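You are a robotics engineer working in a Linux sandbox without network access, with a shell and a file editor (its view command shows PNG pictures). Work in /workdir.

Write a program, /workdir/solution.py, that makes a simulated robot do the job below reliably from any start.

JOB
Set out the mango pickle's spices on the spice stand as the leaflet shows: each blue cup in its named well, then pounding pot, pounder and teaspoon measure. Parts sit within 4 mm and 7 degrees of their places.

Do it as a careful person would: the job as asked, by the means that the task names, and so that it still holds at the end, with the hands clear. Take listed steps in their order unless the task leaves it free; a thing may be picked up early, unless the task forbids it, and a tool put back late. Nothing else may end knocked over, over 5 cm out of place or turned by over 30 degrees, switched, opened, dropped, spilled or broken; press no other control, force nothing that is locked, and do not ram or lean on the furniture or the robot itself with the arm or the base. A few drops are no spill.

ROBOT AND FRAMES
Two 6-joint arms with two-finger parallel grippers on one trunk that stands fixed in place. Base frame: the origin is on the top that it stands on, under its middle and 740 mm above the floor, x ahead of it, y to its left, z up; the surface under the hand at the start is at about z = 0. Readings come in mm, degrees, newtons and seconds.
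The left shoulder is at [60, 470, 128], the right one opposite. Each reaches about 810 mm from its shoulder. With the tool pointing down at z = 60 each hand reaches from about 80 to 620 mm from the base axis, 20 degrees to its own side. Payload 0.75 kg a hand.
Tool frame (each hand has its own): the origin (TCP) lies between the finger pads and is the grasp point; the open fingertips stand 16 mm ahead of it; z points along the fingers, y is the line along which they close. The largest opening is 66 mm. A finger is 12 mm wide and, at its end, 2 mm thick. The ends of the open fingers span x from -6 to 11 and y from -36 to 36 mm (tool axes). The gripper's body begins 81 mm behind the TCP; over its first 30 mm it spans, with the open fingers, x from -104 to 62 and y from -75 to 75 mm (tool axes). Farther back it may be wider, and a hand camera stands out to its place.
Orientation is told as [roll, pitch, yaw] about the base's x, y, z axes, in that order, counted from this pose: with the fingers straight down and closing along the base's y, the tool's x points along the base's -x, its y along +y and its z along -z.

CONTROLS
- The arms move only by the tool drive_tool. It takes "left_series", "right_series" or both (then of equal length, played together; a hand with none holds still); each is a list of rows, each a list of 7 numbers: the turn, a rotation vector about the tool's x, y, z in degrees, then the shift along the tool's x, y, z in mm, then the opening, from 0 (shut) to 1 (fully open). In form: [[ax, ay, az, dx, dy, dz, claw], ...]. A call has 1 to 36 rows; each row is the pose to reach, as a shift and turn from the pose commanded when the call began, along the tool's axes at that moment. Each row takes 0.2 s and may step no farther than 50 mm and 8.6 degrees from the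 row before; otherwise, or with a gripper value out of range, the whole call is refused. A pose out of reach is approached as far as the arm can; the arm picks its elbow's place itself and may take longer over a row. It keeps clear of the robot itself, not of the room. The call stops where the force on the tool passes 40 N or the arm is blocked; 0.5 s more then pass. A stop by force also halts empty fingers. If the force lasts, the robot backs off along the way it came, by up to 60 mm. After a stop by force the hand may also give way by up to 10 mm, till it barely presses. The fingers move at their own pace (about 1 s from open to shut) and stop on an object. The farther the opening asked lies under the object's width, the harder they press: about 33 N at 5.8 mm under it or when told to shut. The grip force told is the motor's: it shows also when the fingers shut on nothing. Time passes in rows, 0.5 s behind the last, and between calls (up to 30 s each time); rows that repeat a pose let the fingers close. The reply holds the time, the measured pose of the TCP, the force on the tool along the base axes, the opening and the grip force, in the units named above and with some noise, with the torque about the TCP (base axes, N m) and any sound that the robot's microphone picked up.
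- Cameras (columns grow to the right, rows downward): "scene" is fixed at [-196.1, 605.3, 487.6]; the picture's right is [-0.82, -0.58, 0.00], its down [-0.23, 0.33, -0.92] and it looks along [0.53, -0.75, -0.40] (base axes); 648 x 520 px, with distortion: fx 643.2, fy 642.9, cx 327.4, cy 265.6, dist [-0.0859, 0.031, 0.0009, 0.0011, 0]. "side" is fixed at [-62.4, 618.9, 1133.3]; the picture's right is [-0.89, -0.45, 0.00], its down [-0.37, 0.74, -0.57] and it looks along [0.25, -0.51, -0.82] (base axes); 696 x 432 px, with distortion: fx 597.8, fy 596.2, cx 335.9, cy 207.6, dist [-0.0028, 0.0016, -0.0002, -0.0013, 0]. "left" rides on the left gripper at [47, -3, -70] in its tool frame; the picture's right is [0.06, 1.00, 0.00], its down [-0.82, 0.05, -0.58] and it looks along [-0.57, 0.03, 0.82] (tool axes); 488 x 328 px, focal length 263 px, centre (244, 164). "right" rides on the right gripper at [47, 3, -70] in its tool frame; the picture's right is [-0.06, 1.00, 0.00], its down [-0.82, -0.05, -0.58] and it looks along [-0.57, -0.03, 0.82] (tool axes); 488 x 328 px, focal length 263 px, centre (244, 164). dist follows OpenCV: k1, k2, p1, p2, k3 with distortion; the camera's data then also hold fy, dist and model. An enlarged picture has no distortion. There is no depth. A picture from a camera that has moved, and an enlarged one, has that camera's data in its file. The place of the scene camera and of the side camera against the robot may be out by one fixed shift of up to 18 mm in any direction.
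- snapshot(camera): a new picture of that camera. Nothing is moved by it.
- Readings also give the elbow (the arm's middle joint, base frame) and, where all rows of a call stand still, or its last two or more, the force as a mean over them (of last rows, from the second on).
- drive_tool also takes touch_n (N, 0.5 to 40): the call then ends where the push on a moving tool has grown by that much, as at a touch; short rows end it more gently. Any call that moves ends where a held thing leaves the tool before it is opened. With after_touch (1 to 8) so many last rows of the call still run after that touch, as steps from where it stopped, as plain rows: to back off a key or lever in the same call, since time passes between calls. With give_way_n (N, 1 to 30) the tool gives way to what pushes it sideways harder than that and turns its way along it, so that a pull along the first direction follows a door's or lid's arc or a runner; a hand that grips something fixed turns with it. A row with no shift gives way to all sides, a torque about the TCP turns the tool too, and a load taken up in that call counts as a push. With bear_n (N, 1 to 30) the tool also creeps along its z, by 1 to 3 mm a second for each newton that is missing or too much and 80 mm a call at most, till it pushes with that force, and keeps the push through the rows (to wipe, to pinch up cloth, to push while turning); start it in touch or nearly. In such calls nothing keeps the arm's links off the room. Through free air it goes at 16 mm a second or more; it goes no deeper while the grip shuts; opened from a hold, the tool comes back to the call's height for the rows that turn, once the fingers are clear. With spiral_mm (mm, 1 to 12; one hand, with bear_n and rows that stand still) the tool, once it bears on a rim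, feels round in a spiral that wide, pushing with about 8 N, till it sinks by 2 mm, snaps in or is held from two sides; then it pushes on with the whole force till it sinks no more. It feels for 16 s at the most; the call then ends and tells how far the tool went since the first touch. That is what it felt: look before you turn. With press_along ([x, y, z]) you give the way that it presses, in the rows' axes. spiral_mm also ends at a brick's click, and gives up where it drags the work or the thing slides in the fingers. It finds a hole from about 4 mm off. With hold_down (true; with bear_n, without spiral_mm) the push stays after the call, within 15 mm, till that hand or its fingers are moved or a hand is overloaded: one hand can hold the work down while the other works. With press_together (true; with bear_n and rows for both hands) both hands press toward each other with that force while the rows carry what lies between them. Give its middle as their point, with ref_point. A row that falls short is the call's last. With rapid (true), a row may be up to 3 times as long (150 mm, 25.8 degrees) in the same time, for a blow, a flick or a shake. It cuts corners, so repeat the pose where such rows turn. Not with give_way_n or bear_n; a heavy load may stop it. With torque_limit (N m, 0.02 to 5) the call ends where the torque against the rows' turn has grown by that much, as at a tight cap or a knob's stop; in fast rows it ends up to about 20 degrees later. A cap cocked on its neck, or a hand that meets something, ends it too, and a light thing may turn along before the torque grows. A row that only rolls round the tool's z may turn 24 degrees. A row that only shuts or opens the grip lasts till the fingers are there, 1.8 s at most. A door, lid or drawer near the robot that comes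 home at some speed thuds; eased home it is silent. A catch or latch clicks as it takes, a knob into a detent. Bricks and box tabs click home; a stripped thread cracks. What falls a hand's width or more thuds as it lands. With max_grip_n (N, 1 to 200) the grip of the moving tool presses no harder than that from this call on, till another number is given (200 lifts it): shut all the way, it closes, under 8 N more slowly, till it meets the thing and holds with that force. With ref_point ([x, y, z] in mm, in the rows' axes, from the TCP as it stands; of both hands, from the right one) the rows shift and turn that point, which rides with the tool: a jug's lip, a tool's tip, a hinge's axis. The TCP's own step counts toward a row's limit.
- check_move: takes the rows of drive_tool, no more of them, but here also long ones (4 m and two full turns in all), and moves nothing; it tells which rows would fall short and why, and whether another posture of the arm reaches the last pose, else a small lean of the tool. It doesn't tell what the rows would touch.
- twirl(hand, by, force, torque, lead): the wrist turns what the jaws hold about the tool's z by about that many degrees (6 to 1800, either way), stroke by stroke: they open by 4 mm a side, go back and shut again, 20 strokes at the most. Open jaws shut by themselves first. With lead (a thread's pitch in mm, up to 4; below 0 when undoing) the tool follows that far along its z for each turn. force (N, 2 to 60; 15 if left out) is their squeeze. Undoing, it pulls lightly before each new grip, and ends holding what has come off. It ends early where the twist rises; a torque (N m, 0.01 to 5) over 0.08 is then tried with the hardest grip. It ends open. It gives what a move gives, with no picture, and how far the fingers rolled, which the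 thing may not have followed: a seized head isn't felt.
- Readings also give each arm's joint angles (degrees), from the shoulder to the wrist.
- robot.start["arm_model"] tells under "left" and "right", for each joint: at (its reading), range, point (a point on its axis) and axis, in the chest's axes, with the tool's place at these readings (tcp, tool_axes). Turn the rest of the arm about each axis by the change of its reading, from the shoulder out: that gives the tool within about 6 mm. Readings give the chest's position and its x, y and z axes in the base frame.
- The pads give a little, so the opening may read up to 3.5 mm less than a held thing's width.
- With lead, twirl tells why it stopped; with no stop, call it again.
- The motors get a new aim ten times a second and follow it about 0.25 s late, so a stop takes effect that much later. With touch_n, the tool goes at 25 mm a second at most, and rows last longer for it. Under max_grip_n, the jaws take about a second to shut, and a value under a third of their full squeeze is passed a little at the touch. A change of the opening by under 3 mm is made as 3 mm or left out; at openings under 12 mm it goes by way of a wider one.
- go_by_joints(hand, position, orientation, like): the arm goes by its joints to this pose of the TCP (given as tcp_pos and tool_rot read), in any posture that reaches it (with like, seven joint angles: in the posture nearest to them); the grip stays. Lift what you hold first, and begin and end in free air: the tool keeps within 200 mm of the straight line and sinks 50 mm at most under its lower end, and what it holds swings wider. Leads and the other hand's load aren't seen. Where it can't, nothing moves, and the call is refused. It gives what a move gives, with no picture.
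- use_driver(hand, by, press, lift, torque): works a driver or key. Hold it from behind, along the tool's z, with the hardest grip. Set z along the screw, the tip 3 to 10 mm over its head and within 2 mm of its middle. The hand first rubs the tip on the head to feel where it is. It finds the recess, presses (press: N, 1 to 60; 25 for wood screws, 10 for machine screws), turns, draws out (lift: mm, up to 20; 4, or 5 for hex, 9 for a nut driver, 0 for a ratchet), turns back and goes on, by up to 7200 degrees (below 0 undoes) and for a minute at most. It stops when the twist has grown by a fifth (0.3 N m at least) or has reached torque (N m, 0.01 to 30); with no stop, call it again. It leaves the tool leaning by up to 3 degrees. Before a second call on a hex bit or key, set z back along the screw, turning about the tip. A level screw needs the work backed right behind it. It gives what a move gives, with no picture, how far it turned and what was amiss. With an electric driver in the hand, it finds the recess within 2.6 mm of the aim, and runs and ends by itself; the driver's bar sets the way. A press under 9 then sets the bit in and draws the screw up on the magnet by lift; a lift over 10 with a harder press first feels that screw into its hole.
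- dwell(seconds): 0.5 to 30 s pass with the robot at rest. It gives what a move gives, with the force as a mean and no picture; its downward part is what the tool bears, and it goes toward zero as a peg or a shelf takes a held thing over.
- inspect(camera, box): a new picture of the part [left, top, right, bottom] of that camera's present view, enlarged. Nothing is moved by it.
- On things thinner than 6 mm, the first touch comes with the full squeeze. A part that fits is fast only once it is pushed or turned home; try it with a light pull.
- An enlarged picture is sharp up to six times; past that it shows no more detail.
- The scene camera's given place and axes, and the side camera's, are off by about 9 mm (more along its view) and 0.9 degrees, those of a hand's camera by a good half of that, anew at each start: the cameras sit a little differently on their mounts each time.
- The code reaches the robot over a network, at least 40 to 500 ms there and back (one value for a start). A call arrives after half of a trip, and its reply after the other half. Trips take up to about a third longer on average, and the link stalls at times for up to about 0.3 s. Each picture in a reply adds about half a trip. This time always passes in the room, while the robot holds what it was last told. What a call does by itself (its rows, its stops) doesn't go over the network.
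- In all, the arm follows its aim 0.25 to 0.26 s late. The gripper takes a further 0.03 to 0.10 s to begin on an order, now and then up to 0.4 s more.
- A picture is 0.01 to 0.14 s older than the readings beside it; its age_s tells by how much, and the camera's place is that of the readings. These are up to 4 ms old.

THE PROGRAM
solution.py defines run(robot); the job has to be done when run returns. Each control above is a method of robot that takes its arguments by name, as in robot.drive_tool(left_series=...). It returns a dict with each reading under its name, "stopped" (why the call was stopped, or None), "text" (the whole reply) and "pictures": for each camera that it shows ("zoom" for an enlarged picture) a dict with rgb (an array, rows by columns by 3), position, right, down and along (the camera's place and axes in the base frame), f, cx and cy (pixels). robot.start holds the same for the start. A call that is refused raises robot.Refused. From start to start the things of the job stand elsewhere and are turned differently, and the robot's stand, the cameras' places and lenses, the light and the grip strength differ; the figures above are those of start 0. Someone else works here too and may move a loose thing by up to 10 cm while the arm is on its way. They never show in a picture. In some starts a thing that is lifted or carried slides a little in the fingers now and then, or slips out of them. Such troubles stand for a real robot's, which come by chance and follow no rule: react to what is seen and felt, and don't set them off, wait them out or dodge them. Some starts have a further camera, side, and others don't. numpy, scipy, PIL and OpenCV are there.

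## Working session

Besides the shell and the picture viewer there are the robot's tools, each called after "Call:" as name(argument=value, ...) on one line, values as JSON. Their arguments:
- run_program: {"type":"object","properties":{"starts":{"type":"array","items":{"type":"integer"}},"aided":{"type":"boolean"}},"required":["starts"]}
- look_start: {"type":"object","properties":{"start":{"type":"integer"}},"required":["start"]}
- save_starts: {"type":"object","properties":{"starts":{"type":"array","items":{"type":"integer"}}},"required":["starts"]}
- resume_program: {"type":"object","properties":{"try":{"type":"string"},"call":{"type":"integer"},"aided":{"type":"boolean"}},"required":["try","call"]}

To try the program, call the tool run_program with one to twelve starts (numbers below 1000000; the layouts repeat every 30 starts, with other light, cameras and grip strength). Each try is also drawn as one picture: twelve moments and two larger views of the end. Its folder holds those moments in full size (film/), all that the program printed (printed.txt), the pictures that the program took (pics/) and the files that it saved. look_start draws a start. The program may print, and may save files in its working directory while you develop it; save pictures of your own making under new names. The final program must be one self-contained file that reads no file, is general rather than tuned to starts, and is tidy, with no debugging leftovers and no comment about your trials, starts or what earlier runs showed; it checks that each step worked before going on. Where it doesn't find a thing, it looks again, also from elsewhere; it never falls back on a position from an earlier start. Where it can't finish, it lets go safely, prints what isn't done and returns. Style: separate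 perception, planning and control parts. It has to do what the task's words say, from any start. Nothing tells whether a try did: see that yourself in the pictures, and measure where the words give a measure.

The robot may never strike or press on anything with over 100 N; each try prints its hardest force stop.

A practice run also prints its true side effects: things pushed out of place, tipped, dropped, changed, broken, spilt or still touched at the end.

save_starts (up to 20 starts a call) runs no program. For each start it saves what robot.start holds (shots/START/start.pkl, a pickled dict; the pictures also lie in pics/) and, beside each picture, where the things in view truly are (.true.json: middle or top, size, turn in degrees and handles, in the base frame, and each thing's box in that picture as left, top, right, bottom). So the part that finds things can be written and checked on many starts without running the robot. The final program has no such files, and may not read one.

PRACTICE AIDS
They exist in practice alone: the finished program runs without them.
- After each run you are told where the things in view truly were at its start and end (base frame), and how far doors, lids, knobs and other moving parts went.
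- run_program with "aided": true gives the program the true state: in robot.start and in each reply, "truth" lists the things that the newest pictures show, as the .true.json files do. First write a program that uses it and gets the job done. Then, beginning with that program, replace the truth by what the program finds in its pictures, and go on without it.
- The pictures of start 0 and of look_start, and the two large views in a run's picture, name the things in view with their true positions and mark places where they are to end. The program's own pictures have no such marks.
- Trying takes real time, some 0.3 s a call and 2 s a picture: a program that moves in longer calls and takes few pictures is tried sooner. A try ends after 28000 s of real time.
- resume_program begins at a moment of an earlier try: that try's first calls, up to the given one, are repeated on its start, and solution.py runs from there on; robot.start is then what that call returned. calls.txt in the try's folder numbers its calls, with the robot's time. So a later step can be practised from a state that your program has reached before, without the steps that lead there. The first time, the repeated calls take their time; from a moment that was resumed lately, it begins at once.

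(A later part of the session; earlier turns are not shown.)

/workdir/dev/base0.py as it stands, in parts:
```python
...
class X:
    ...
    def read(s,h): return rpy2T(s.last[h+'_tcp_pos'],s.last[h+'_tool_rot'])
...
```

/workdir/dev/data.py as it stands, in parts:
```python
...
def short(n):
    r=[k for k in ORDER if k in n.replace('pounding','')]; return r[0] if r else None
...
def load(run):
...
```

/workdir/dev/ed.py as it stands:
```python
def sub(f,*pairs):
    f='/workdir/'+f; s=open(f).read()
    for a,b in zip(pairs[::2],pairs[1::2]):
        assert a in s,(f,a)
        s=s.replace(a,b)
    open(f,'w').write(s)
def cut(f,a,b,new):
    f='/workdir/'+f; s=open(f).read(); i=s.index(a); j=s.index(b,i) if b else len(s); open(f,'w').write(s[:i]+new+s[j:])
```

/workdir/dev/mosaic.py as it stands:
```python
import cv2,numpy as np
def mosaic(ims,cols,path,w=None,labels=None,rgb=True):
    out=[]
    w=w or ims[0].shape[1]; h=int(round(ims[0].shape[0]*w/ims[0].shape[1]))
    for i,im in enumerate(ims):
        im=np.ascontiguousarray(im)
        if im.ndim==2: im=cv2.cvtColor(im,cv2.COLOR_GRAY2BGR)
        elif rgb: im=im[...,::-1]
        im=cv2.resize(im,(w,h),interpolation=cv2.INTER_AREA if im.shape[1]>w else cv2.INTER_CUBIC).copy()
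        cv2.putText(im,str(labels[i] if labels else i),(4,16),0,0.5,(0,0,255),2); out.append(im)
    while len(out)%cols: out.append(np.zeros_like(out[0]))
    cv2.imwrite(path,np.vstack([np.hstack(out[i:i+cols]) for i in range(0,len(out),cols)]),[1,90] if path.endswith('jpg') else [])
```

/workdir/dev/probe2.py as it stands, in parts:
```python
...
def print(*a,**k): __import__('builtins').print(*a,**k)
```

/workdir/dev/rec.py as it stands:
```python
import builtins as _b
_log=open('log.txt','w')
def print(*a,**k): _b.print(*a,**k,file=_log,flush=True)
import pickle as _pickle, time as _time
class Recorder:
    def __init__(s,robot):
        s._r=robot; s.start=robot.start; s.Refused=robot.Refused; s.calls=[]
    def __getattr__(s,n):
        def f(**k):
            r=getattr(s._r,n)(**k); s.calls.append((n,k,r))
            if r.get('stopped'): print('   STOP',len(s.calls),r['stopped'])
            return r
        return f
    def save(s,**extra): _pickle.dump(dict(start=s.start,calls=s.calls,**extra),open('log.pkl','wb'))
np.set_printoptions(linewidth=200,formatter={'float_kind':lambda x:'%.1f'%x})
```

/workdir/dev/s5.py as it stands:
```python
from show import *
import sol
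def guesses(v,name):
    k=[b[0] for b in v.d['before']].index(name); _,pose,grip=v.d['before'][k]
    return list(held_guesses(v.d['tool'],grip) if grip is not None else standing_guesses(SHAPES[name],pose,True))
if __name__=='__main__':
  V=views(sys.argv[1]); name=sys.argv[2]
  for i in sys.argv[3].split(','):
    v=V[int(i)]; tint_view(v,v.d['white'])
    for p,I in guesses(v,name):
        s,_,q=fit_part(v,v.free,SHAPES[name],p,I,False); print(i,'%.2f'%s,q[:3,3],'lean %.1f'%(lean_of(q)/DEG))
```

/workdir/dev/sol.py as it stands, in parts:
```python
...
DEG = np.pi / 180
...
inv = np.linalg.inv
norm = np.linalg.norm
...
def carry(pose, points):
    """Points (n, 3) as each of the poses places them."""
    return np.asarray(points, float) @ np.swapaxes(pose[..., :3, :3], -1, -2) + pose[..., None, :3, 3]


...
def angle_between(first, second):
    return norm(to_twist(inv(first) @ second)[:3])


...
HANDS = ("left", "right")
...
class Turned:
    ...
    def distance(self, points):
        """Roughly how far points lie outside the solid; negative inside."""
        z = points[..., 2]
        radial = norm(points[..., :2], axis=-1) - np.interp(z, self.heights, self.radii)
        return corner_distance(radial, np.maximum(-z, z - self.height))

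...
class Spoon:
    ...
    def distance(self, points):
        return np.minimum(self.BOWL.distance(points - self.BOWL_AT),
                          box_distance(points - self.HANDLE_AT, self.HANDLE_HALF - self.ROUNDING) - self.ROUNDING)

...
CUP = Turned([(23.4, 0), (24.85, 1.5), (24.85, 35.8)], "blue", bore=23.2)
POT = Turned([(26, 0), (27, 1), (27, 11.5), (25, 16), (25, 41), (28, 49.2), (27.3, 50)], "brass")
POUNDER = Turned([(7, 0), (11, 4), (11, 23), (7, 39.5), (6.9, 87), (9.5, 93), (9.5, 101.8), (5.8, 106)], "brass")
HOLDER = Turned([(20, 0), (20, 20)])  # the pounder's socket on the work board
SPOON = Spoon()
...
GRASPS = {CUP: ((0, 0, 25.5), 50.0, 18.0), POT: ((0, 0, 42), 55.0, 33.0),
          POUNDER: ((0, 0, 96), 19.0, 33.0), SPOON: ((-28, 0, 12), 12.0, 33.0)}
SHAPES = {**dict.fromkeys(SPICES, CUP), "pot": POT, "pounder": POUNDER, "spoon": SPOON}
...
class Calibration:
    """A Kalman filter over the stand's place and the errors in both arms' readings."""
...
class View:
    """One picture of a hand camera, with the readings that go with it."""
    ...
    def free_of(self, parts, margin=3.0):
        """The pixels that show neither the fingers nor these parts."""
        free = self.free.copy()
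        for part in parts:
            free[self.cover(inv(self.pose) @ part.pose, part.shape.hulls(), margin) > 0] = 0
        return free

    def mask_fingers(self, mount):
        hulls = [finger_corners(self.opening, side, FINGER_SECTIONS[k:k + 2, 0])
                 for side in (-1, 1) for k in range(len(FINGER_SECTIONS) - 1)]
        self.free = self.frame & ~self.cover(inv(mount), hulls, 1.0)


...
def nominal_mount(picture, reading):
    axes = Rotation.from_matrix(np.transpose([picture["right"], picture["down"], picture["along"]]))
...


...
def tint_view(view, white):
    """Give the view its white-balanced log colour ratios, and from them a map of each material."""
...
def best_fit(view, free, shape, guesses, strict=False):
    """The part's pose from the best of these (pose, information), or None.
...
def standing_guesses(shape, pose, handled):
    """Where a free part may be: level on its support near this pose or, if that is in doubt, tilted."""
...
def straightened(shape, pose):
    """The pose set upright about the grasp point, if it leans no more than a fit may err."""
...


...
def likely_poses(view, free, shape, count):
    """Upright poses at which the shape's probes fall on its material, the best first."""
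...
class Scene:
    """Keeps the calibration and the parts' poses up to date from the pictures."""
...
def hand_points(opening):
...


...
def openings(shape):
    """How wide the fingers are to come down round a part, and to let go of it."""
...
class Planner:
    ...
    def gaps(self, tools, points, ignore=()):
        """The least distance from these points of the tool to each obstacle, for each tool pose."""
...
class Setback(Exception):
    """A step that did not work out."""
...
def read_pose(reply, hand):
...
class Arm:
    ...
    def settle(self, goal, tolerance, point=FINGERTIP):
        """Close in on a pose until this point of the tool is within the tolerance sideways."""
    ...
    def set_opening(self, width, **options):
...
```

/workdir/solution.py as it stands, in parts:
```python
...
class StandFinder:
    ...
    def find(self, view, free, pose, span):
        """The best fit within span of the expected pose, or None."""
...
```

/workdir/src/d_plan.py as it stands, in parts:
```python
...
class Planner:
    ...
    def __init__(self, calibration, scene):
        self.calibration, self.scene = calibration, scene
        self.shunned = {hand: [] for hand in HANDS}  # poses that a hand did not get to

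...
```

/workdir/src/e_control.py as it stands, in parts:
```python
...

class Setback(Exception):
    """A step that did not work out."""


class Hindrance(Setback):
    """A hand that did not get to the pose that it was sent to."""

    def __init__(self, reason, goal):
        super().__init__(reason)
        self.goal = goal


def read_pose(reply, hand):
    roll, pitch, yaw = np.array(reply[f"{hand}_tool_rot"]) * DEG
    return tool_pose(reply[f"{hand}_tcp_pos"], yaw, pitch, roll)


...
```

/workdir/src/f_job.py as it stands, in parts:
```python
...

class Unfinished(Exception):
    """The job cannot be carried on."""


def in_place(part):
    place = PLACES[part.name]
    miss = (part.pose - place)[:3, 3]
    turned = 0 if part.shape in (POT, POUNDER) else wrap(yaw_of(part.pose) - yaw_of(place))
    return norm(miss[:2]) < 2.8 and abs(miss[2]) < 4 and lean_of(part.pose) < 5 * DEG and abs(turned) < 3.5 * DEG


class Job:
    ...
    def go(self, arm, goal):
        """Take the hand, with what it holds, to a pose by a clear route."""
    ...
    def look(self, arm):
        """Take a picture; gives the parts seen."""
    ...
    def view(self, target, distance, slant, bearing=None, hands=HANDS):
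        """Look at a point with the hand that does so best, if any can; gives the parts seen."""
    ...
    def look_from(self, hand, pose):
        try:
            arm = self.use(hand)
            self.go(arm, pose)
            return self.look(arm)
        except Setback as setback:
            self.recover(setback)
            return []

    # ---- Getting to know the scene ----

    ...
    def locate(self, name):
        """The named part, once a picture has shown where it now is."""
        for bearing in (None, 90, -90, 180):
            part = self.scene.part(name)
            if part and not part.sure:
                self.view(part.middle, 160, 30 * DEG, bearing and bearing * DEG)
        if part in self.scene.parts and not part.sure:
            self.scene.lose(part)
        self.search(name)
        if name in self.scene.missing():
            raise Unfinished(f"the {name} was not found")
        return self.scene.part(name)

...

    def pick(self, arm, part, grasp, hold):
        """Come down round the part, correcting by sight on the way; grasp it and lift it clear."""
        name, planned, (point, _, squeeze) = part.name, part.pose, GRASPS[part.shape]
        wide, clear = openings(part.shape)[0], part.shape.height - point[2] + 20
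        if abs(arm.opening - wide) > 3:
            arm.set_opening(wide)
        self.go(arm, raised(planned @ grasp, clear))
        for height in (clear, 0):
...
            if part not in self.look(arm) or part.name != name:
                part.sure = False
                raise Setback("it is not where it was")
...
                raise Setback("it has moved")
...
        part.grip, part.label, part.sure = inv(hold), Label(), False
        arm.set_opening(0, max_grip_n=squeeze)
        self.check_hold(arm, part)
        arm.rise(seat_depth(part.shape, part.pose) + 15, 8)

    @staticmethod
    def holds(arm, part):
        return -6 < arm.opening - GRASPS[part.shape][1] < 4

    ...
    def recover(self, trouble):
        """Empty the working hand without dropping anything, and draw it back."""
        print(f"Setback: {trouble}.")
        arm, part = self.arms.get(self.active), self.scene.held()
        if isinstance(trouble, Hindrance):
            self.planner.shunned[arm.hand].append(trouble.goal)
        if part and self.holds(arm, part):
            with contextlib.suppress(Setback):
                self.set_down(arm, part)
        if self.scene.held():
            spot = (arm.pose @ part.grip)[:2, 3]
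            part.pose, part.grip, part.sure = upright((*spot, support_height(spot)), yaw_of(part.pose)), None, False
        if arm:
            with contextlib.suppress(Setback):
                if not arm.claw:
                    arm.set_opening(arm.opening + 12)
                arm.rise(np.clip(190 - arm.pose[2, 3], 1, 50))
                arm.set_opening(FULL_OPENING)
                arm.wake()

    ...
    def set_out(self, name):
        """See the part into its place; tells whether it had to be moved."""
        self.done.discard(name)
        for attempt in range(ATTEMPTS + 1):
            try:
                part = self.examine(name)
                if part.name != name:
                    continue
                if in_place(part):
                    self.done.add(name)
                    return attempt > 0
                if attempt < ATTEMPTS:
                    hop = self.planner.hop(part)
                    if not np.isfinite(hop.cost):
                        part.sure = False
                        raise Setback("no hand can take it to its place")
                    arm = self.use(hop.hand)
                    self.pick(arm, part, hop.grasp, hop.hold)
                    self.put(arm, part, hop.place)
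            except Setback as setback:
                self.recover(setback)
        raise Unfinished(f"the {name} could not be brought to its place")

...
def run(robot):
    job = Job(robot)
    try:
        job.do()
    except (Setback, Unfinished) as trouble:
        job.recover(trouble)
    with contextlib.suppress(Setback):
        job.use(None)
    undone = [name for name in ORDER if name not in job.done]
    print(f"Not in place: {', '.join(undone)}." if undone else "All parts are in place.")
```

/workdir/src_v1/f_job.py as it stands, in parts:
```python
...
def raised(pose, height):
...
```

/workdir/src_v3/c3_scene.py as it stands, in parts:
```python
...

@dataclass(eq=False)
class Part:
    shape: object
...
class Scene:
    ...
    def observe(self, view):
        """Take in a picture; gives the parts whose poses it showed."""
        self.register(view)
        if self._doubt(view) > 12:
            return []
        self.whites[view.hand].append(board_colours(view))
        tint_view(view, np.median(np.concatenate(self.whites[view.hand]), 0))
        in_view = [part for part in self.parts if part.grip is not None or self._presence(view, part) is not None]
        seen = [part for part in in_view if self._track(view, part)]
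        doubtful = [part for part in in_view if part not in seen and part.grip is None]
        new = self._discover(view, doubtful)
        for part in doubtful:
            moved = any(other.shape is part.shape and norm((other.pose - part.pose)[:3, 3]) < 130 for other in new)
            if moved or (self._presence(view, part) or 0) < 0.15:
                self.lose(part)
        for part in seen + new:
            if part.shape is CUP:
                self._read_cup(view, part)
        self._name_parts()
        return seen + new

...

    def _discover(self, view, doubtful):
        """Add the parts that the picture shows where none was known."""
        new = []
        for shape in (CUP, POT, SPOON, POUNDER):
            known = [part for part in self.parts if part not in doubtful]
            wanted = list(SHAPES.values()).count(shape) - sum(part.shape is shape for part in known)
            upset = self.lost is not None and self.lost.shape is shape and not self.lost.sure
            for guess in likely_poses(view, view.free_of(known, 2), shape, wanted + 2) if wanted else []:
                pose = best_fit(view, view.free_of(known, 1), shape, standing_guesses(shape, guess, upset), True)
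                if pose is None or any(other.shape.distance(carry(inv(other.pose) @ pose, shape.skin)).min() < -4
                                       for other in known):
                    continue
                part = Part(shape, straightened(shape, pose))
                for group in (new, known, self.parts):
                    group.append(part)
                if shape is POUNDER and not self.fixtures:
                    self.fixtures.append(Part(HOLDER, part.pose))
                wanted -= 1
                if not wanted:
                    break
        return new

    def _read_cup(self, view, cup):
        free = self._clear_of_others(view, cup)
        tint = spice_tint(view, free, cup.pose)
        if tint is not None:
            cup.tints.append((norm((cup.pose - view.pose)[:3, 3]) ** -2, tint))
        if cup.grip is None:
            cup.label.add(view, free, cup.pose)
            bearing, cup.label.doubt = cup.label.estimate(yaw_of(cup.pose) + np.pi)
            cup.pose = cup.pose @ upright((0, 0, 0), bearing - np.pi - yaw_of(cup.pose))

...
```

```bash
cd /workdir/dev && python - <<'E'
from data import *
D=pickle.load(open('../runs/023_start55/log.pkl','rb'))
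last=None
for i,(n,k,r) in enumerate(D['calls']):
    tt=[t['centre'] for t in r.get('truth') or [] if 'turm' in t['name']]
    if n=='snapshot':
        if tt and tt[0]!=last: print(i+1,'turmeric',tt[0]); last=tt[0]
        continue
    if (28<i<62 or 156<i<166):
        x=[l for l in r['text'].splitlines() if any(w in l for w in('leant','heard','touch','reach'))]
        print(i+1,n[:5],len(k.get('right_series',[])),np.array(r['right_tcp_pos']).round(),np.array(r['right_tool_rot']).round(),'F',np.array(r['right_wrist_force']).round(),np.array(r['right_joint angles']).round(),'STOP' if r['stopped'] else '',[l[:70] for l in x], tt[:1])
E
```

```text
6 turmeric [91.0, -230.0, 26.0]
30 drive 0 [ 332. -440.  250.] [-3. -1. -1.] F [ 1. -0.  0.] [  8. -16.   0. 103.  -3.  93.   9.]  [] [[91.0, -230.0, 26.0]]
31 drive 15 [ 108. -203.  217.] [  3.  -1. -59.] F [-0.  2.  1.] [ 82. -17.   0. 110.  -3.  86. 141.]  [] [[91.0, -230.0, 26.0]]
33 drive 6 [ 108. -203.  216.] [  3.  -1. -59.] F [1. 2. 0.] [ 82. -17.   0. 110.  -3.  86. 141.]  [] [[91.0, -230.0, 26.0]]
34 drive 21 [  92. -227.  134.] [ 4. -2. 60.] F [-0.  1.  1.] [ 80. -21.   0. 129.   4.  68.  18.]  [] [[91.0, -230.0, 26.0]]
35 drive 21 [ 100. -303.   62.] [ 10.   1. 172.] F [-8. -2. 39.] [ 79. -19.   0. 144.  -2.  65. -92.]  [] [[117.0, -274.0, 26.0]]
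36 drive 5 [ 100. -303.   63.] [ 10.   1. 172.] F [-1. -1.  9.] [ 79. -19.   0. 144.  -2.  65. -92.] STOP [] [[117.0, -274.0, 26.0]]
37 drive 3 [ 101. -303.   62.] [ 10.   1. 172.] F [-7. -4. 34.] [ 79. -19.   0. 144.  -2.  65. -93.]  [] [[118.0, -274.0, 26.0]]
38 drive 8 [ 105. -295.  111.] [ 10.   2. 173.] F [-0. -0. -2.] [ 78. -23.   0. 136.  -3.  76. -93.]  [] [[118.0, -273.0, 26.0]]
39 drive 6 [ 105. -295.  111.] [ 10.   2. 173.] F [ 1. -1. -1.] [ 78. -23.   0. 136.  -3.  76. -93.]  [] [[118.0, -273.0, 26.0]]
40 go_by 0 [ 105. -296.  116.] [ 11.   2. 173.] F [-1. -2. -1.] [ 78. -23.   0. 135.  -3.  78. -93.]  [] [[118.0, -273.0, 26.0]]
41 drive 6 [ 105. -296.  118.] [ 11.   2. 173.] F [ 0. -1. -0.] [ 78. -23.   0. 135.  -3.  78. -94.]  [] [[118.0, -273.0, 26.0]]
42 drive 9 [ 100. -310.   49.] [ -1.  28. 173.] F [1. 1. 1.] [107. -19.   0. 152. -29.  62. -49.]  [] [[118.0, -273.0, 26.0]]
43 drive 4 [  97. -308.   53.] [ -2.  26. 172.] F [-0. -1. -2.] [107. -20.   0. 152. -28.  62. -49.]  [] [[118.0, -273.0, 26.0]]
44 drive 4 [  97. -305.   53.] [ -2.  26. 172.] F [-2. -3.  3.] [107. -20.   0. 151. -28.  62. -49.]  [] [[119.0, -272.0, 26.0]]
45 turmeric [119.0, -272.0, 26.0]
46 drive 4 [  97. -309.   50.] [ -1.  26. 172.] F [-0.  0.  0.] [107. -20.   0. 152. -28.  62. -48.]  [] [[119.0, -272.0, 26.0]]
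47 drive 4 [  96. -307.   52.] [ -2.  27. 172.] F [ 0.  0. -1.] [108. -20.   0. 152. -28.  62. -48.]  [] [[119.0, -272.0, 26.0]]
48 drive 4 [  94. -306.   53.] [ -2.  26. 172.] F [ 0. -1. -2.] [108. -20.   0. 152. -28.  62. -48.]  [] [[119.0, -272.0, 26.0]]
49 drive 6 [  93. -306.   43.] [ -3.  26. 170.] F [-2. -1.  2.] [108. -18.   0. 152. -29.  60. -45.] STOP ['right hand out of reach, approached as far as the arm can: row 4 (row '] [[119.0, -272.0, 26.0]]
50 drive 3 [  94. -304.   54.] [ -3.  26. 172.] F [ 0. -0. -1.] [108. -20.   0. 151. -28.  62. -48.]  [] [[119.0, -272.0, 26.0]]
51 drive 8 [  89. -283.  106.] [ -3.  26. 171.] F [-0.  0. -2.] [107. -24.   0. 142. -26.  73. -54.]  [] [[117.0, -271.0, 26.0]]
52 drive 6 [  88. -284.  107.] [ -3.  26. 171.] F [ 0.  1. -1.] [108. -24.   0. 142. -26.  73. -54.]  [] [[117.0, -271.0, 26.0]]
53 go_by 0 [  87. -281.  113.] [ -3.  26. 172.] F [ 0. -2. -1.] [108. -24.   0. 140. -26.  75. -55.]  [] [[117.0, -271.0, 26.0]]
54 drive 6 [  87. -281.  113.] [ -2.  26. 172.] F [-1. -2. -2.] [108. -23.   0. 140. -25.  75. -55.]  [] [[117.0, -271.0, 26.0]]
55 drive 12 [ 103. -320.   46.] [  1. -17. 171.] F [-0.  0.  3.] [  55.  -21.    0.  151.   17.   60. -127.]  [] [[117.0, -271.0, 26.0]]
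56 drive 4 [ 102. -320.   48.] [  1. -18. 172.] F [-0. -0. -2.] [  55.  -22.    0.  151.   18.   61. -128.]  [] [[117.0, -271.0, 26.0]]
57 turmeric [117.0, -271.0, 26.0]
58 drive 4 [ 103. -319.   49.] [  1. -18. 172.] F [-0.  1.  0.] [  55.  -22.    0.  151.   18.   61. -128.]  [] [[117.0, -271.0, 26.0]]
59 drive 6 [ 103. -319.   47.] [  0. -18. 172.] F [-0. -4.  5.] [  54.  -21.    0.  151.   18.   60. -129.] STOP [] [[117.0, -270.0, 26.0]]
60 drive 3 [ 102. -318.   49.] [  1. -18. 172.] F [ 0. -1. -2.] [  55.  -21.    0.  150.   18.   61. -127.]  [] [[117.0, -270.0, 26.0]]
61 drive 8 [ 108. -309.  103.] [  1. -17. 171.] F [-0.  0. -1.] [  55.  -27.    0.  142.   16.   74. -122.]  [] [[117.0, -270.0, 26.0]]
62 drive 6 [ 108. -309.  104.] [  1. -17. 171.] F [-1. -0. -2.] [  55.  -27.    0.  142.   16.   74. -122.]  [] [[117.0, -270.0, 26.0]]
67 turmeric [99.0, -284.0, 37.0]
80 turmeric [129.0, -278.0, 26.0]
104 turmeric [130.0, -276.0, 26.0]
126 turmeric [135.0, -268.0, 26.0]
148 turmeric [150.0, -205.0, 26.0]
151 turmeric [149.0, -205.0, 26.0]
158 drive 6 [ 179. -250.   54.] [ -2. -10.  93.] F [ 0. -1. -1.] [ 58. -15.   0. 142.   6.  44. -38.]  [] [[149.0, -205.0, 26.0]]
159 drive 18 [ 201. -249.   71.] [ 0. -7. -5.] F [-1. -3. -1.] [ 62. -11.   0. 135.  -8.  54.  72.]  [] [[149.0, -205.0, 26.0]]
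160 drive 17 [ 184. -215.   59.] [  3.   0. -88.] F [-2. -8. 30.] [ 66.  -5.   0. 130.  -3.  53. 156.]  [] [[149.0, -205.0, 26.0]]
161 drive 4 [ 184. -214.   59.] [  3.   0. -88.] F [ -1. -10.  34.] [ 66.  -5.   0. 130.  -3.  53. 156.]  [] [[149.0, -204.0, 26.0]]
162 drive 4 [ 184. -213.   60.] [  3.   1. -88.] F [-1. -2.  6.] [ 66.  -5.   0. 130.  -3.  53. 155.] STOP [] [[149.0, -203.0, 26.0]]
163 drive 3 [ 184. -212.   59.] [  3.   1. -88.] F [ -1. -10.  28.] [ 66.  -5.   0. 130.  -3.  53. 156.]  [] [[150.0, -202.0, 26.0]]
164 drive 8 [ 184. -209.  108.] [  3.   1. -88.] F [ 0.  1. -1.] [ 66. -10.   0. 124.  -2.  63. 155.]  [] [[150.0, -202.0, 26.0]]
165 drive 6 [ 184. -209.  109.] [  3.   1. -88.] F [ 0.  0. -2.] [ 66. -10.   0. 124.  -2.  63. 155.]  [] [[150.0, -202.0, 26.0]]
166 go_by 0 [ 182. -213.  110.] [  2.  -0. -88.] F [ 0. -1. -1.] [ 66. -10.   0. 124.  -2.  65. 155.]  [] [[150.0, -202.0, 26.0]]
```

```bash
cd /workdir/dev && grep -c . /dev/null; grep -B3 -E 'not where it was|has moved|no longer where' ../runs/0{13,14,15,16,17,18,19,21}_*/log.txt 2>/dev/null | grep -E ' pick (left|right)|Setback|not where|has moved|no longer' | sed 's#../runs/##; s#/log.txt.##' | cut -c1-110 | grep -v start355 | head -50
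```

```text
0
013_start0hing the cup is no longer where it was
013_start0 pick left pounder tool [ 159.9 0.1 -2.6]
013_start0pounder the part is not where it was
013_start0 pick right spoon tool [89.8 -0.7 -0.5]
013_start0spoon the part is not where it was
013_start0 pick right spoon tool [89.8 -0.7 -0.5]
013_start0spoon the part is not where it was
013_start0 pick right spoon tool [89.8 -0.7 -0.5]
013_start0spoon the part is not where it was
013_start0 pick right spoon tool [89.8 -0.7 -0.5]
013_start0spoon the part is not where it was
013_start0 pick right spoon tool [89.8 -0.7 -0.5]
013_start0spoon the part is not where it was
013_start0 pick right spoon tool [89.8 -0.7 -0.5]
013_start0spoon the part is not where it was
013_start0 pick right spoon tool [89.8 -0.7 -0.5]
013_start0spoon the part is not where it was
013_start27turmeric the cup is no longer where it was
013_start3turmeric the cup is no longer where it was
013_start3turmeric the cup is no longer where it was
015_start0turmeric: it is no longer where it was
015_start17 pick left pounder tool [30.5 0.4 -5.0]
015_start17pounder: it is not where it was
018_start1turmeric: it is no longer where it was
019_start321 pick left salt tool [179.5 20.0 0.0]
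019_start321salt: it is not where it was
019_start329 pick left hing tool [-96.0 0.0 0.0]
019_start329hing: it is not where it was
021_start331 pick left pounder tool [60.0 0.0 0.0]
021_start331Setback: it is not where it was.
021_start349 pick left mustard tool [76.0 -10.0 0.0]
021_start349Setback: it is not where it was.
```

```bash
cd /workdir/dev && python - <<'E'
from data import *
# force readings at the ends of free moves: how large is the friction?
for run in ['021_start331','021_start345','021_start354','021_start359','019_start312','019_start321']:
    D=pickle.load(open(f'../runs/{run}/log.pkl','rb')); F=[]
    for n,k,r in D['calls']:
        if n=='drive_tool':
            h='left' if 'left_series' in k else 'right'
            if r[h+'_tcp_pos'][2]>130: F.append(r[h+'_wrist_force'])
    F=np.array(F); print(run,len(F),np.percentile(norm(F,axis=1),[50,90,100]),np.percentile(F[:,2],[0,10,90,100]))
E
```

```text
021_start331 50 [2.55 4.13 5.75] [-3.9  -1.81  1.21  1.8 ]
021_start345 44 [3.15 4.95 5.85] [-4.4  -2.    2.07  2.3 ]
021_start354 44 [2.69 4.69 6.25] [-3.9  -1.67  1.4   2.2 ]
021_start359 52 [2.62 4.38 6.34] [-4.6  -2.35  1.2   1.6 ]
019_start312 51 [2.79 4.49 6.54] [-3.9 -2.7  1.4  1.6]
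019_start321 51 [2.57 4.53 6.27] [-3.6 -2.9  1.2  1.6]
```

```bash
cd /workdir/dev && for r in 019_start321:salt 019_start329:hing 021_start349:mustard 021_start331:pounder 018_start1:turmeric; do d=${r%:*}; n=${r#*:}; echo "--- $r"; grep -A9 -m1 "== $n" ../runs/$d/log.txt | cut -c1-150; done; python - <<'E'
from data import *
for f in sorted(glob.glob('../runs/01[3-8]_*/log.pkl')+glob.glob('../runs/023_*/log.pkl')):
    D=pickle.load(open(f,'rb')); last={}; prev=None
    for i,(n,k,r) in enumerate(D['calls']):
        if 'left_tcp_pos' in r: tcp={h:np.array(r[h+'_tcp_pos']) for h in HANDS}; w={h:r[h+'_gripper_width'] for h in HANDS}
        for t in r.get('truth') or []:
            nm=short(t['name'])
            if not nm: continue
            c=np.array(t['centre'])
            if nm not in last: last[nm]=(c,False)
            elif not last[nm][1] and norm(c-last[nm][0])>20:
                if abs(c[2]-last[nm][0][2])<9 and min(norm((tcp[h]-c)[:2]) for h in HANDS)>25:
                    print(f.split('/')[2],i,n,nm,'moved',(c-last[nm][0]).round(),'tcp dist',[round(norm(tcp[h]-last[nm][0])) for h in HANDS])
                last[nm]=(c,True)
E
```

```text
--- 019_start321:salt
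== salt
 pick left salt tool [179.5 20.0 0.0]
 50 c174 l pick       reg 6/1.00 n7 w66.0 
salt: it is not where it was
 51 c178 l search     reg 13/1.00 n7 w66.0 
 52 c180 l search     reg 87/0.85 n8 w66.0 S [9.0 200.0 8.5] yaw 152.5 lean 0.0 lab 89.5
 53 c182 l read_label reg 8/1.00 n8 w66.0 S [9.0 199.1 8.5] yaw 120.5 lean 0.0 lab 0.5
 pick left salt tool [-179.5 20.0 0.0]
 54 c189 l pick       reg 12/1.00 n8 w66.0 S [9.3 199.7 7.8] yaw 120.5 lean 0.0 lab 0.5
 55 c192 l pick       reg 9/0.50 n8 w66.0 S [9.4 200.0 7.8] yaw 120.5 lean 0.0 lab 0.5
--- 019_start329:hing
== hing
 pick left hing tool [-96.0 0.0 0.0]
 55 c215 l pick       reg 37/0.61 n7 w66.1 
hing: it is not where it was
 56 c219 l search     reg 171/0.72 n8 w66.1 S [24.7 230.1 8.2] yaw -0.0 lean 0.0 lab 179.5
 57 c221 l read_label reg 6/1.00 n8 w66.1 S [25.1 229.3 7.7] yaw -0.0 lean 0.0 lab 2.0
 pick left hing tool [30.0 -10.0 0.0]
 58 c224 l pick       reg 4/1.00 n8 w66.1 S [25.1 229.4 7.2] yaw -0.5 lean 0.0 lab 0.5
 59 c226 l pick       reg 0/0.00 n8 w66.1 S [24.8 229.4 7.9] yaw -1.0 lean 0.0 lab 0.0
 held 49.0 15.7
--- 021_start349:mustard
== mustard
 47 c145 l read_label reg 49/0.75 n8 w66.0 S [57.0 227.2 8.8] yaw 176.0 lean 0.0 lab 1.0
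 pick left mustard tool [76.0 -10.0 0.0]
 48 c149 l pick       reg 0/0.00 n7 w66.0 
Setback: it is not where it was.
 49 c154 l search     reg 0/0.00 n8 w66.0 S [5.6 212.3 8.7] yaw -0.0 lean 0.0 lab 179.5
 50 c156 l read_label reg 13/0.92 n8 w66.0 S [5.0 209.0 10.1] yaw -176.0 lean 0.0 lab 83.0
 51 c159 l read_label reg 21/0.76 n8 w66.0 S [6.2 212.6 8.8] yaw 178.0 lean 0.0 lab 5.0
 52 c161 l read_label reg 33/0.49 n8 w66.0 S [5.4 211.1 9.0] yaw 175.0 lean 0.0 lab 1.0
 pick left mustard tool [-115.0 10.0 0.0]
--- 021_start331:pounder
== pounder
 pick left pounder tool [60.0 0.0 0.0]
 95 c352 l pick       reg 0/0.00 n8 w41.9 - [40.3 284.5 8.1] yaw 0.0 lean 0.0
Setback: it is not where it was.
 96 c357 l locate     reg 0/0.00 n8 w66.0 S [40.2 286.2 7.8] yaw -0.0 lean 0.0
 pick left pounder tool [60.0 0.0 0.0]
 97 c363 l pick       reg 0/0.00 n8 w43.2 S [40.5 286.7 7.2] yaw 0.0 lean 0.0
 98 c367 l pick       reg 0/0.00 n8 w43.2 S [40.2 286.5 7.5] yaw 0.0 lean 0.0
 held 18.4 22.8
 put [-78.0 78.0 18.0] tool [60.0 0.0 0.0]
--- 018_start1:turmeric
== turmeric
 11 c30 r read_label reg 16/0.79 n8 w66.0 S [-18.9 -173.5 8.4] yaw -12.0 lean 0.0 lab 1.0 | err [-0.9 -0.5 0.3] z 8.0 yaw -13 tilt 0
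turmeric: it is no longer where it was
 pick right turmeric tool [68.0 -10.0 -0.0]
 12 c35 r pick       reg 252/0.79 n8 w66.0 S [-18.3 -173.8 7.6] yaw -12.5 lean 0.0 lab 0.5 | err [-0.3 -0.8 -0.5] z 8.0 yaw -13 tilt 0
 13 c38 r pick       reg 131/0.83 n8 w66.0 S [-18.1 -173.5 7.8] yaw -14.0 lean 0.0 lab 0.0 | err [-0.1 -0.5 -0.3] z 8.0 yaw -13 tilt 0
 held 48.8 14.9
 put [-22.0 95.5 30.0] tool [80.0 -10.0 0.0]
 14 c43 r align      reg 22/0.61 n8 w48.8 S [-20.9 96.6 56.7] yaw -0.3 lean 1.0 pad [-1.1 -0.1 -0.4] | err [1.0 0.3 0.6] z 56.0 yaw 1 tilt 0
 15 c46 r align      reg 32/0.81 n8 w48.8 S [-22.5 95.3 44.1] yaw 0.2 lean 0.2 pad [-1.1 -0.1 -0.4] | err [-0.5 0.3 0.0] z 43.0 yaw 1 tilt 1
013_start0 82 drive_tool hing moved [-27. -42.   0.] tcp dist [75, 712]
013_start27 28 drive_tool turmeric moved [ 77. -40.   0.] tcp dist [736, 80]
013_start3 39 drive_tool turmeric moved [10. 28.  0.] tcp dist [780, 101]
015_start0 29 drive_tool turmeric moved [-57.   6.   0.] tcp dist [705, 76]
018_start1 28 drive_tool turmeric moved [54. 32.  0.] tcp dist [744, 73]
018_start6 134 drive_tool hing moved [  1. -24.   0.] tcp dist [110, 711]
023_start55 34 drive_tool turmeric moved [ 26. -44.   0.] tcp dist [736, 82]
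```

```bash
cd /workdir/dev && python - <<'E'
from ed import *
cut('src/c3_scene.py','    def _discover(self','    def _read_cup','''    def _discover(self, view, seen, doubtful):
        """Add the parts that the picture shows where none was known.

        A part that was moved from a place out of view is known twice until that place is seen empty.
        """
        known, new = [part for part in self.parts if part not in doubtful], []
        for shape in (CUP, POT, SPOON, POUNDER):
            total = list(SHAPES.values()).count(shape)
            unseen = [part for part in known if part.shape is shape and part not in seen]
            upset = self.lost is not None and self.lost.shape is shape and not self.lost.sure
            wanted = total - sum(part.shape is shape for part in known)
            for guess in likely_poses(view, view.free_of(known, 2), shape, wanted + 2) if wanted or unseen else []:
                if wanted + any(norm((part.pose - guess)[:2, 3]) < MOVE_RANGE for part in unseen) <= 0:
                    continue
                pose = best_fit(view, view.free_of(known, 1), shape, standing_guesses(shape, guess, upset), True)
                if pose is None or any(other.shape.distance(carry(inv(other.pose) @ pose, shape.skin)).min() < -4
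                                       for other in known):
                    continue
                part = Part(shape, straightened(shape, pose))
                for group in (new, known, self.parts):
                    group.append(part)
                if shape is POUNDER and not self.fixtures:
                    self.fixtures.append(Part(HOLDER, part.pose))
                wanted -= 1
        return new

''')
sub('src/c3_scene.py','self._discover(view, doubtful)','self._discover(view, seen, doubtful)',
'''            moved = any(other.shape is part.shape and norm((other.pose - part.pose)[:3, 3]) < 130 for other in new)
''','''            moved = any(other.shape is part.shape and norm((other.pose - part.pose)[:3, 3]) < MOVE_RANGE
                        for other in new)
''','''@dataclass(eq=False)
class Part''','''MOVE_RANGE = 130.0  # how far from its last known place a part that was moved is looked for


@dataclass(eq=False)
class Part''')
cut('src/f_job.py','    def pick(self','        part.grip, part.label, part.sure = inv','''    def pick(self, arm, part, grasp, hold):
        """Come down round the part, correcting by sight on the way; grasp it and lift it clear."""
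        name, planned, (point, _, squeeze) = part.name, part.pose, GRASPS[part.shape]
        wide, clear = openings(part.shape)[0], part.shape.height - point[2] + 20

        def check_scene():
            if part not in self.look(arm) or part.name != name:
                raise Setback("it is not where it was")
            if norm(((part.pose - planned) @ grasp)[:3, 3]) > 12 or angle_between(part.pose, planned) > 20 * DEG:
                raise Setback("it has moved")
            if self.planner.gaps(part.pose @ grasp, hand_points(wide), [part]).min() < -2.5:
                raise Setback("something is in the way of the fingers")

        if abs(arm.opening - wide) > 3:
            arm.set_opening(wide)
        self.go(arm, raised(planned @ grasp, clear + 28))
        if part in self.look(arm):
            check_scene()
        for height in (clear, 0):
            arm.settle(raised(part.pose @ grasp, height), 1.0)
            check_scene()
            arm.settle(raised(part.pose @ grasp, height), 1.0)
''')
E
sed -n '/def pick/,/def align/p' ../src/f_job.py
```

```text
    def pick(self, arm, part, grasp, hold):
        """Come down round the part, correcting by sight on the way; grasp it and lift it clear."""
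        name, planned, (point, _, squeeze) = part.name, part.pose, GRASPS[part.shape]
        wide, clear = openings(part.shape)[0], part.shape.height - point[2] + 20

        def check_scene():
            if part not in self.look(arm) or part.name != name:
                raise Setback("it is not where it was")
            if norm(((part.pose - planned) @ grasp)[:3, 3]) > 12 or angle_between(part.pose, planned) > 20 * DEG:
                raise Setback("it has moved")
            if self.planner.gaps(part.pose @ grasp, hand_points(wide), [part]).min() < -2.5:
                raise Setback("something is in the way of the fingers")

        if abs(arm.opening - wide) > 3:
            arm.set_opening(wide)
        self.go(arm, raised(planned @ grasp, clear + 28))
        if part in self.look(arm):
            check_scene()
        for height in (clear, 0):
            arm.settle(raised(part.pose @ grasp, height), 1.0)
            check_scene()
            arm.settle(raised(part.pose @ grasp, height), 1.0)
        part.grip, part.label, part.sure = inv(hold), Label(), False
        arm.set_opening(0, max_grip_n=squeeze)
        self.check_hold(arm, part)
        arm.rise(seat_depth(part.shape, part.pose) + 15, 8)

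    @staticmethod
    def holds(arm, part):
        return -6 < arm.opening - GRASPS[part.shape][1] < 4

    def check_hold(self, arm, part):
        if not self.holds(arm, part):
            raise Setback("it is not between the fingers")

    def align(self, arm, part, goal):
```

```bash
cd /workdir/dev && python - <<'E'
from ed import *
cut('src/f_job.py','    def pick(self','        part.grip, part.label, part.sure = inv','''    def pick(self, arm, part, grasp, hold):
        """Come down round the part, correcting by sight on the way; grasp it and lift it clear."""
        name, planned, (point, _, squeeze) = part.name, part.pose, GRASPS[part.shape]
        wide, clear = openings(part.shape)[0], part.shape.height - point[2] + 20
        if abs(arm.opening - wide) > 3:
            arm.set_opening(wide)
        self.go(arm, raised(planned @ grasp, clear + 28))
        self.look(arm)
        self.check_way(part, planned, grasp)
        for height in (clear, 0):
            arm.settle(raised(part.pose @ grasp, height), 1.0)
            if part not in self.look(arm) or part.name != name:
                raise Setback("it is not where it was")
            self.check_way(part, planned, grasp)
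            arm.settle(raised(part.pose @ grasp, height), 1.0)
''')
sub('src/f_job.py','''    @staticmethod
    def holds(''','''    def check_way(self, part, planned, grasp):
        """Make sure that the part is still about where the grasp was planned, with room for the fingers."""
        if (part not in self.scene.parts or norm(((part.pose - planned) @ grasp)[:3, 3]) > 12
                or angle_between(part.pose, planned) > 20 * DEG):
            raise Setback("it has moved")
        if self.planner.gaps(part.pose @ grasp, hand_points(openings(part.shape)[0]), [part]).min() < -2.5:
            raise Setback("something is in the way of the fingers")

    @staticmethod
    def holds(''',
'''                        part.sure = False
                        raise Setback("no hand can take it to its place")''','''                        raise Setback("no hand can take it to its place")''',
'''            except Setback as setback:
                self.recover(setback)
        raise Unfinished''','''            except Setback as setback:
                self.recover(setback)
                if self.scene.part(name):
                    self.scene.part(name).sure = False
        raise Unfinished''')
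E
cat > s7.py <<'E'
"""python s7.py run...: replays each view on the recorded state and reports surplus discoveries"""
from data import *
import copy
for run in sys.argv[1:]:
    D=pickle.load(open(f'../runs/{run}/log.pkl','rb')); st=D['start']; t0=time.time(); out=[]
    cal=Calibration({h:nominal_mount(st['pictures'][h],read_pose(st,h)) for h in HANDS}); sc=Scene(cal)
    for i,d in enumerate(D['views']):
        if len(d['after'])<8: continue
        v=View(d['hand'],D['calls'][d['call']][2]['pictures'][d['hand']],d['reading'],d['opening']); v.pose=d['pose']; v.mask_fingers(d['mount']); tint_view(v,d['white'])
        sc.parts=[Part(SHAPES[n],p,n,grip=g) for n,p,g,s in d['after']]; sc.fixtures=[]
        seen=[p for p,a in zip(sc.parts,d['after']) if a[3]]
        for p in sc._discover(v,seen,[]): out.append((i,[n for n,s in SHAPES.items() if s is p.shape][-1],p.pose[:3,3].round().tolist()))
    print(run,'%.0fs'%(time.time()-t0),out,flush=True)
E
cd .. && python build.py dev/rec.py dev/trace.py && cd dev && (python s7.py 023_start55 $(ls ../runs | grep '^021') > /tmp/a.txt & python s7.py $(ls ../runs | grep '^019') > /tmp/b.txt; wait); cat /tmp/a.txt /tmp/b.txt | cut -c1-400
```

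```text
023_start55 0s [(13, 'salt', [-64.0, -256.0, 9.0]), (16, 'salt', [-54.0, -261.0, 9.0])]
021_start331 5s []
021_start337 4s []
021_start345 3s []
021_start346 2s []
021_start348 3s []
021_start349 3s []
021_start354 4s []
021_start355 4s []
021_start359 5s []
019_start307 5s []
019_start312 3s []
019_start314 4s []
019_start315 2s []
019_start316 5s []
019_start318 3s []
019_start319 1s []
019_start321 2s []
019_start322 5s []
019_start324 0s []
019_start328 5s []
019_start329 4s []
```

```bash
cd /workdir/dev && cat s6.py | head -30; python show.py 021_start331 95,96,97,98 800; python s6.py 021_start331 pounder 95,97 2>&1 | tail -20 | cut -c1-200
```

```text
from s5 import *
_fe=sol.fit_edges; last=[]
def fe(*a,**k):
    r=_fe(*a,**k); last.append(r); return r
sol.fit_edges=fe
V=views(sys.argv[1]); name=sys.argv[2]
for i in sys.argv[3].split(','):
    v=V[int(i)]; tint_view(v,v.d['white'])
    for p,I in guesses(v,name):
        s,_,q=fit_part(v,v.free,SHAPES[name],p,I,False); print(i,'%.2f'%s,q[:3,3],'lean %.1f'%(lean_of(q)/DEG),'rough %.0f/%.0f fine %.0f/%.0f'%(last[-2].matched,last[-2].seen,last[-1].matched,last[-1].seen))
95 0.00 [ 42.24 286.96   7.34] lean 1.0 rough 28/79 fine 36/79
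95 0.56 [ 42.63 285.99   6.82] lean 1.3 rough 39/91 fine 42/83
95 0.00 [ 32.6  287.46  15.52] lean 17.3 rough 11/52 fine 12/48
95 0.00 [ 37.49 288.16  12.33] lean 12.0 rough 19/112 fine 21/112
95 0.00 [ 38.6  282.55   7.75] lean 13.3 rough 12/95 fine 21/96
95 0.00 [ 37.54 280.83  12.32] lean 12.0 rough 9/70 fine 17/68
97 0.66 [ 38.64 287.84   7.27] lean 1.3 rough 37/79 fine 50/83
97 0.66 [ 38.76 287.79   7.31] lean 1.2 rough 46/90 fine 50/83
97 0.00 [ 38.2  286.16  11.79] lean 16.8 rough 8/56 fine 5/56
97 0.00 [ 37.63 288.41  12.02] lean 10.9 rough 22/113 fine 18/113
97 0.00 [ 44.83 285.85  12.48] lean 15.0 rough 9/114 fine 15/111
97 0.00 [ 40.34 288.36  11.14] lean 15.0 rough 7/79 fine 7/79
```

View /workdir/view/a.jpg

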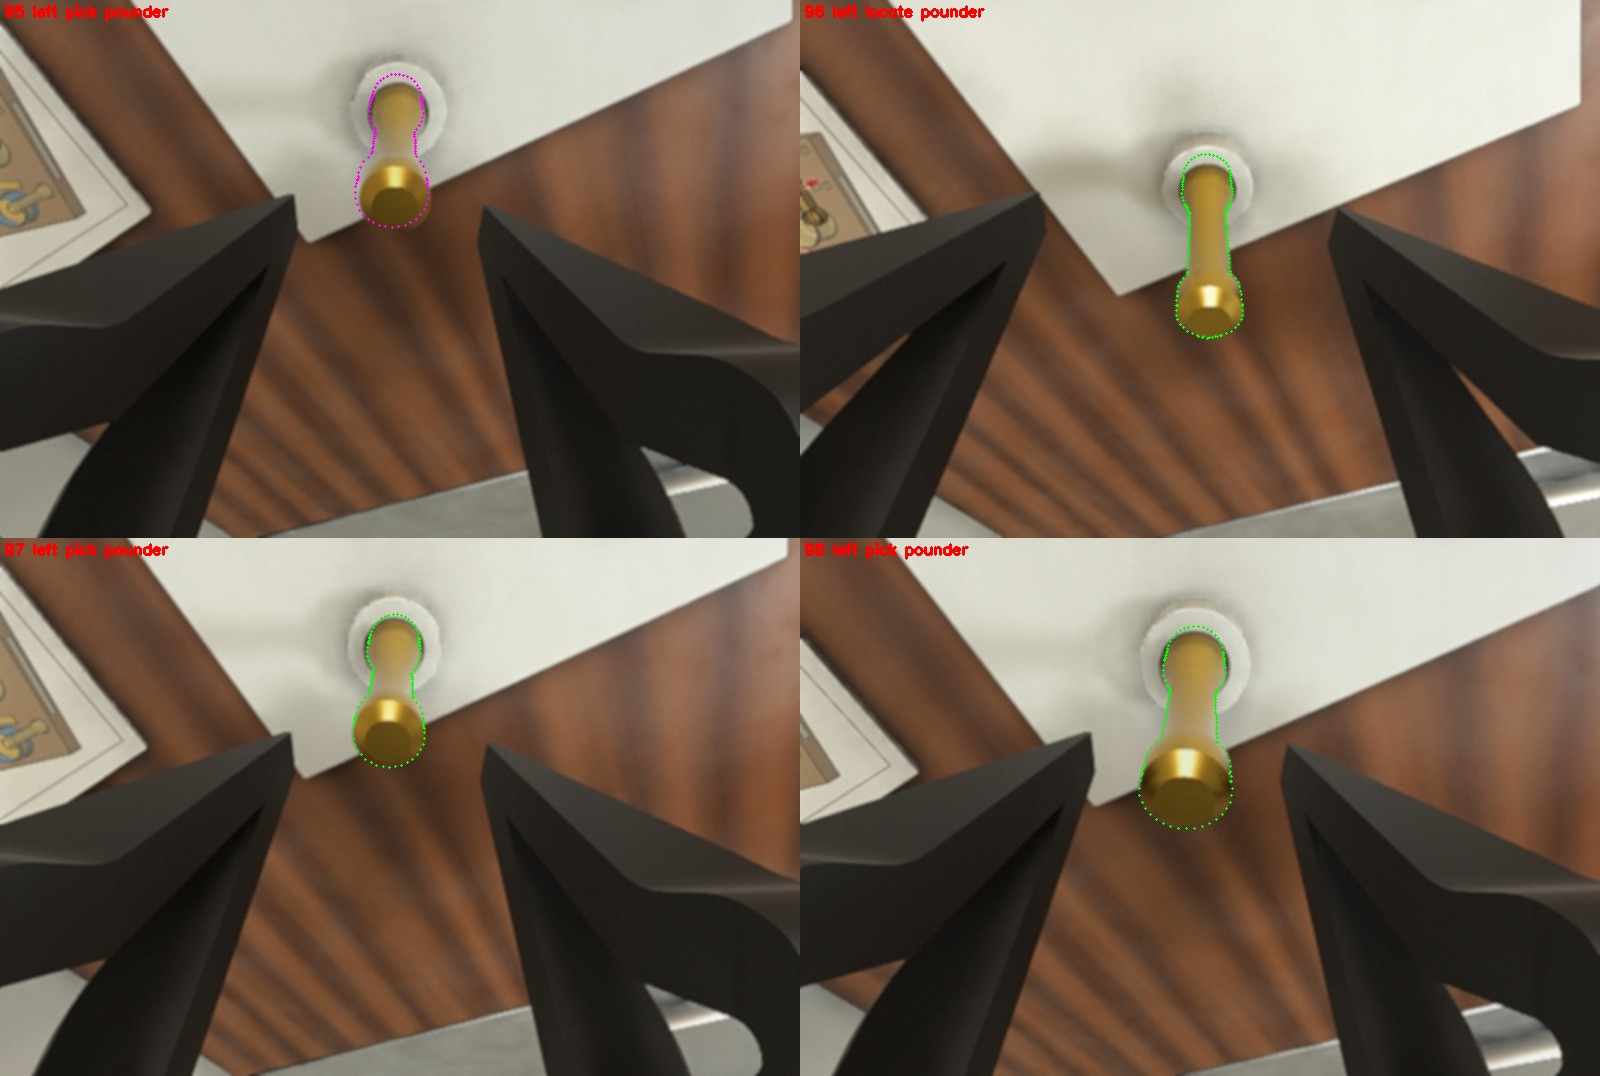

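```bash
cd /workdir/dev && python - <<'E'
from ed import *
cut('src/e_control.py','class Setback','def read_pose','''class Setback(Exception):
    """A step that did not work out, with the tool pose that had better not be tried again, if any."""

    def __init__(self, reason, pose=None):
        super().__init__(reason)
        self.pose = pose


''')
sub('src/e_control.py','Hindrance','Setback')
sub('src/f_job.py','''        if isinstance(trouble, Hindrance):
            self.planner.shunned[arm.hand].append(trouble.goal)
''','''        if trouble.pose is not None:
            self.planner.shunned[arm.hand].append(trouble.pose)
''','Hindrance','Setback',
'''                raise Setback("it is not where it was")''','''                raise Setback("it is not seen between the fingers", planned @ grasp)''',
'''class Unfinished(Exception):
    """The job cannot be carried on."""


''','',
'''            raise Unfinished(f"the {name} was not found")''','''            raise Missing(f"the {name} was not found")''',
'''        raise Unfinished(f"the {name} could''','''        raise Setback(f"the {name} could''',
'except (Setback, Unfinished) as trouble','except Setback as trouble',
'''def in_place(part):''','''class Missing(Setback):
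    """A part that a search from all sides did not find."""


def in_place(part):''',
'''            except Setback as setback:
                self.recover(setback)
                if self.scene.part(name):''','''            except Missing:
                raise
            except Setback as setback:
                self.recover(setback)
                if self.scene.part(name):''')
sub('src/d_plan.py','# poses that a hand did not get to','# poses that did not work out for a hand')
E
cd .. && grep -n 'Unfinished\|Hindrance' src/*.py
python build.py dev/rec.py dev/trace.py && python -c "import ast;ast.parse(open('solution.py').read())"
```

```text
(no output)
```

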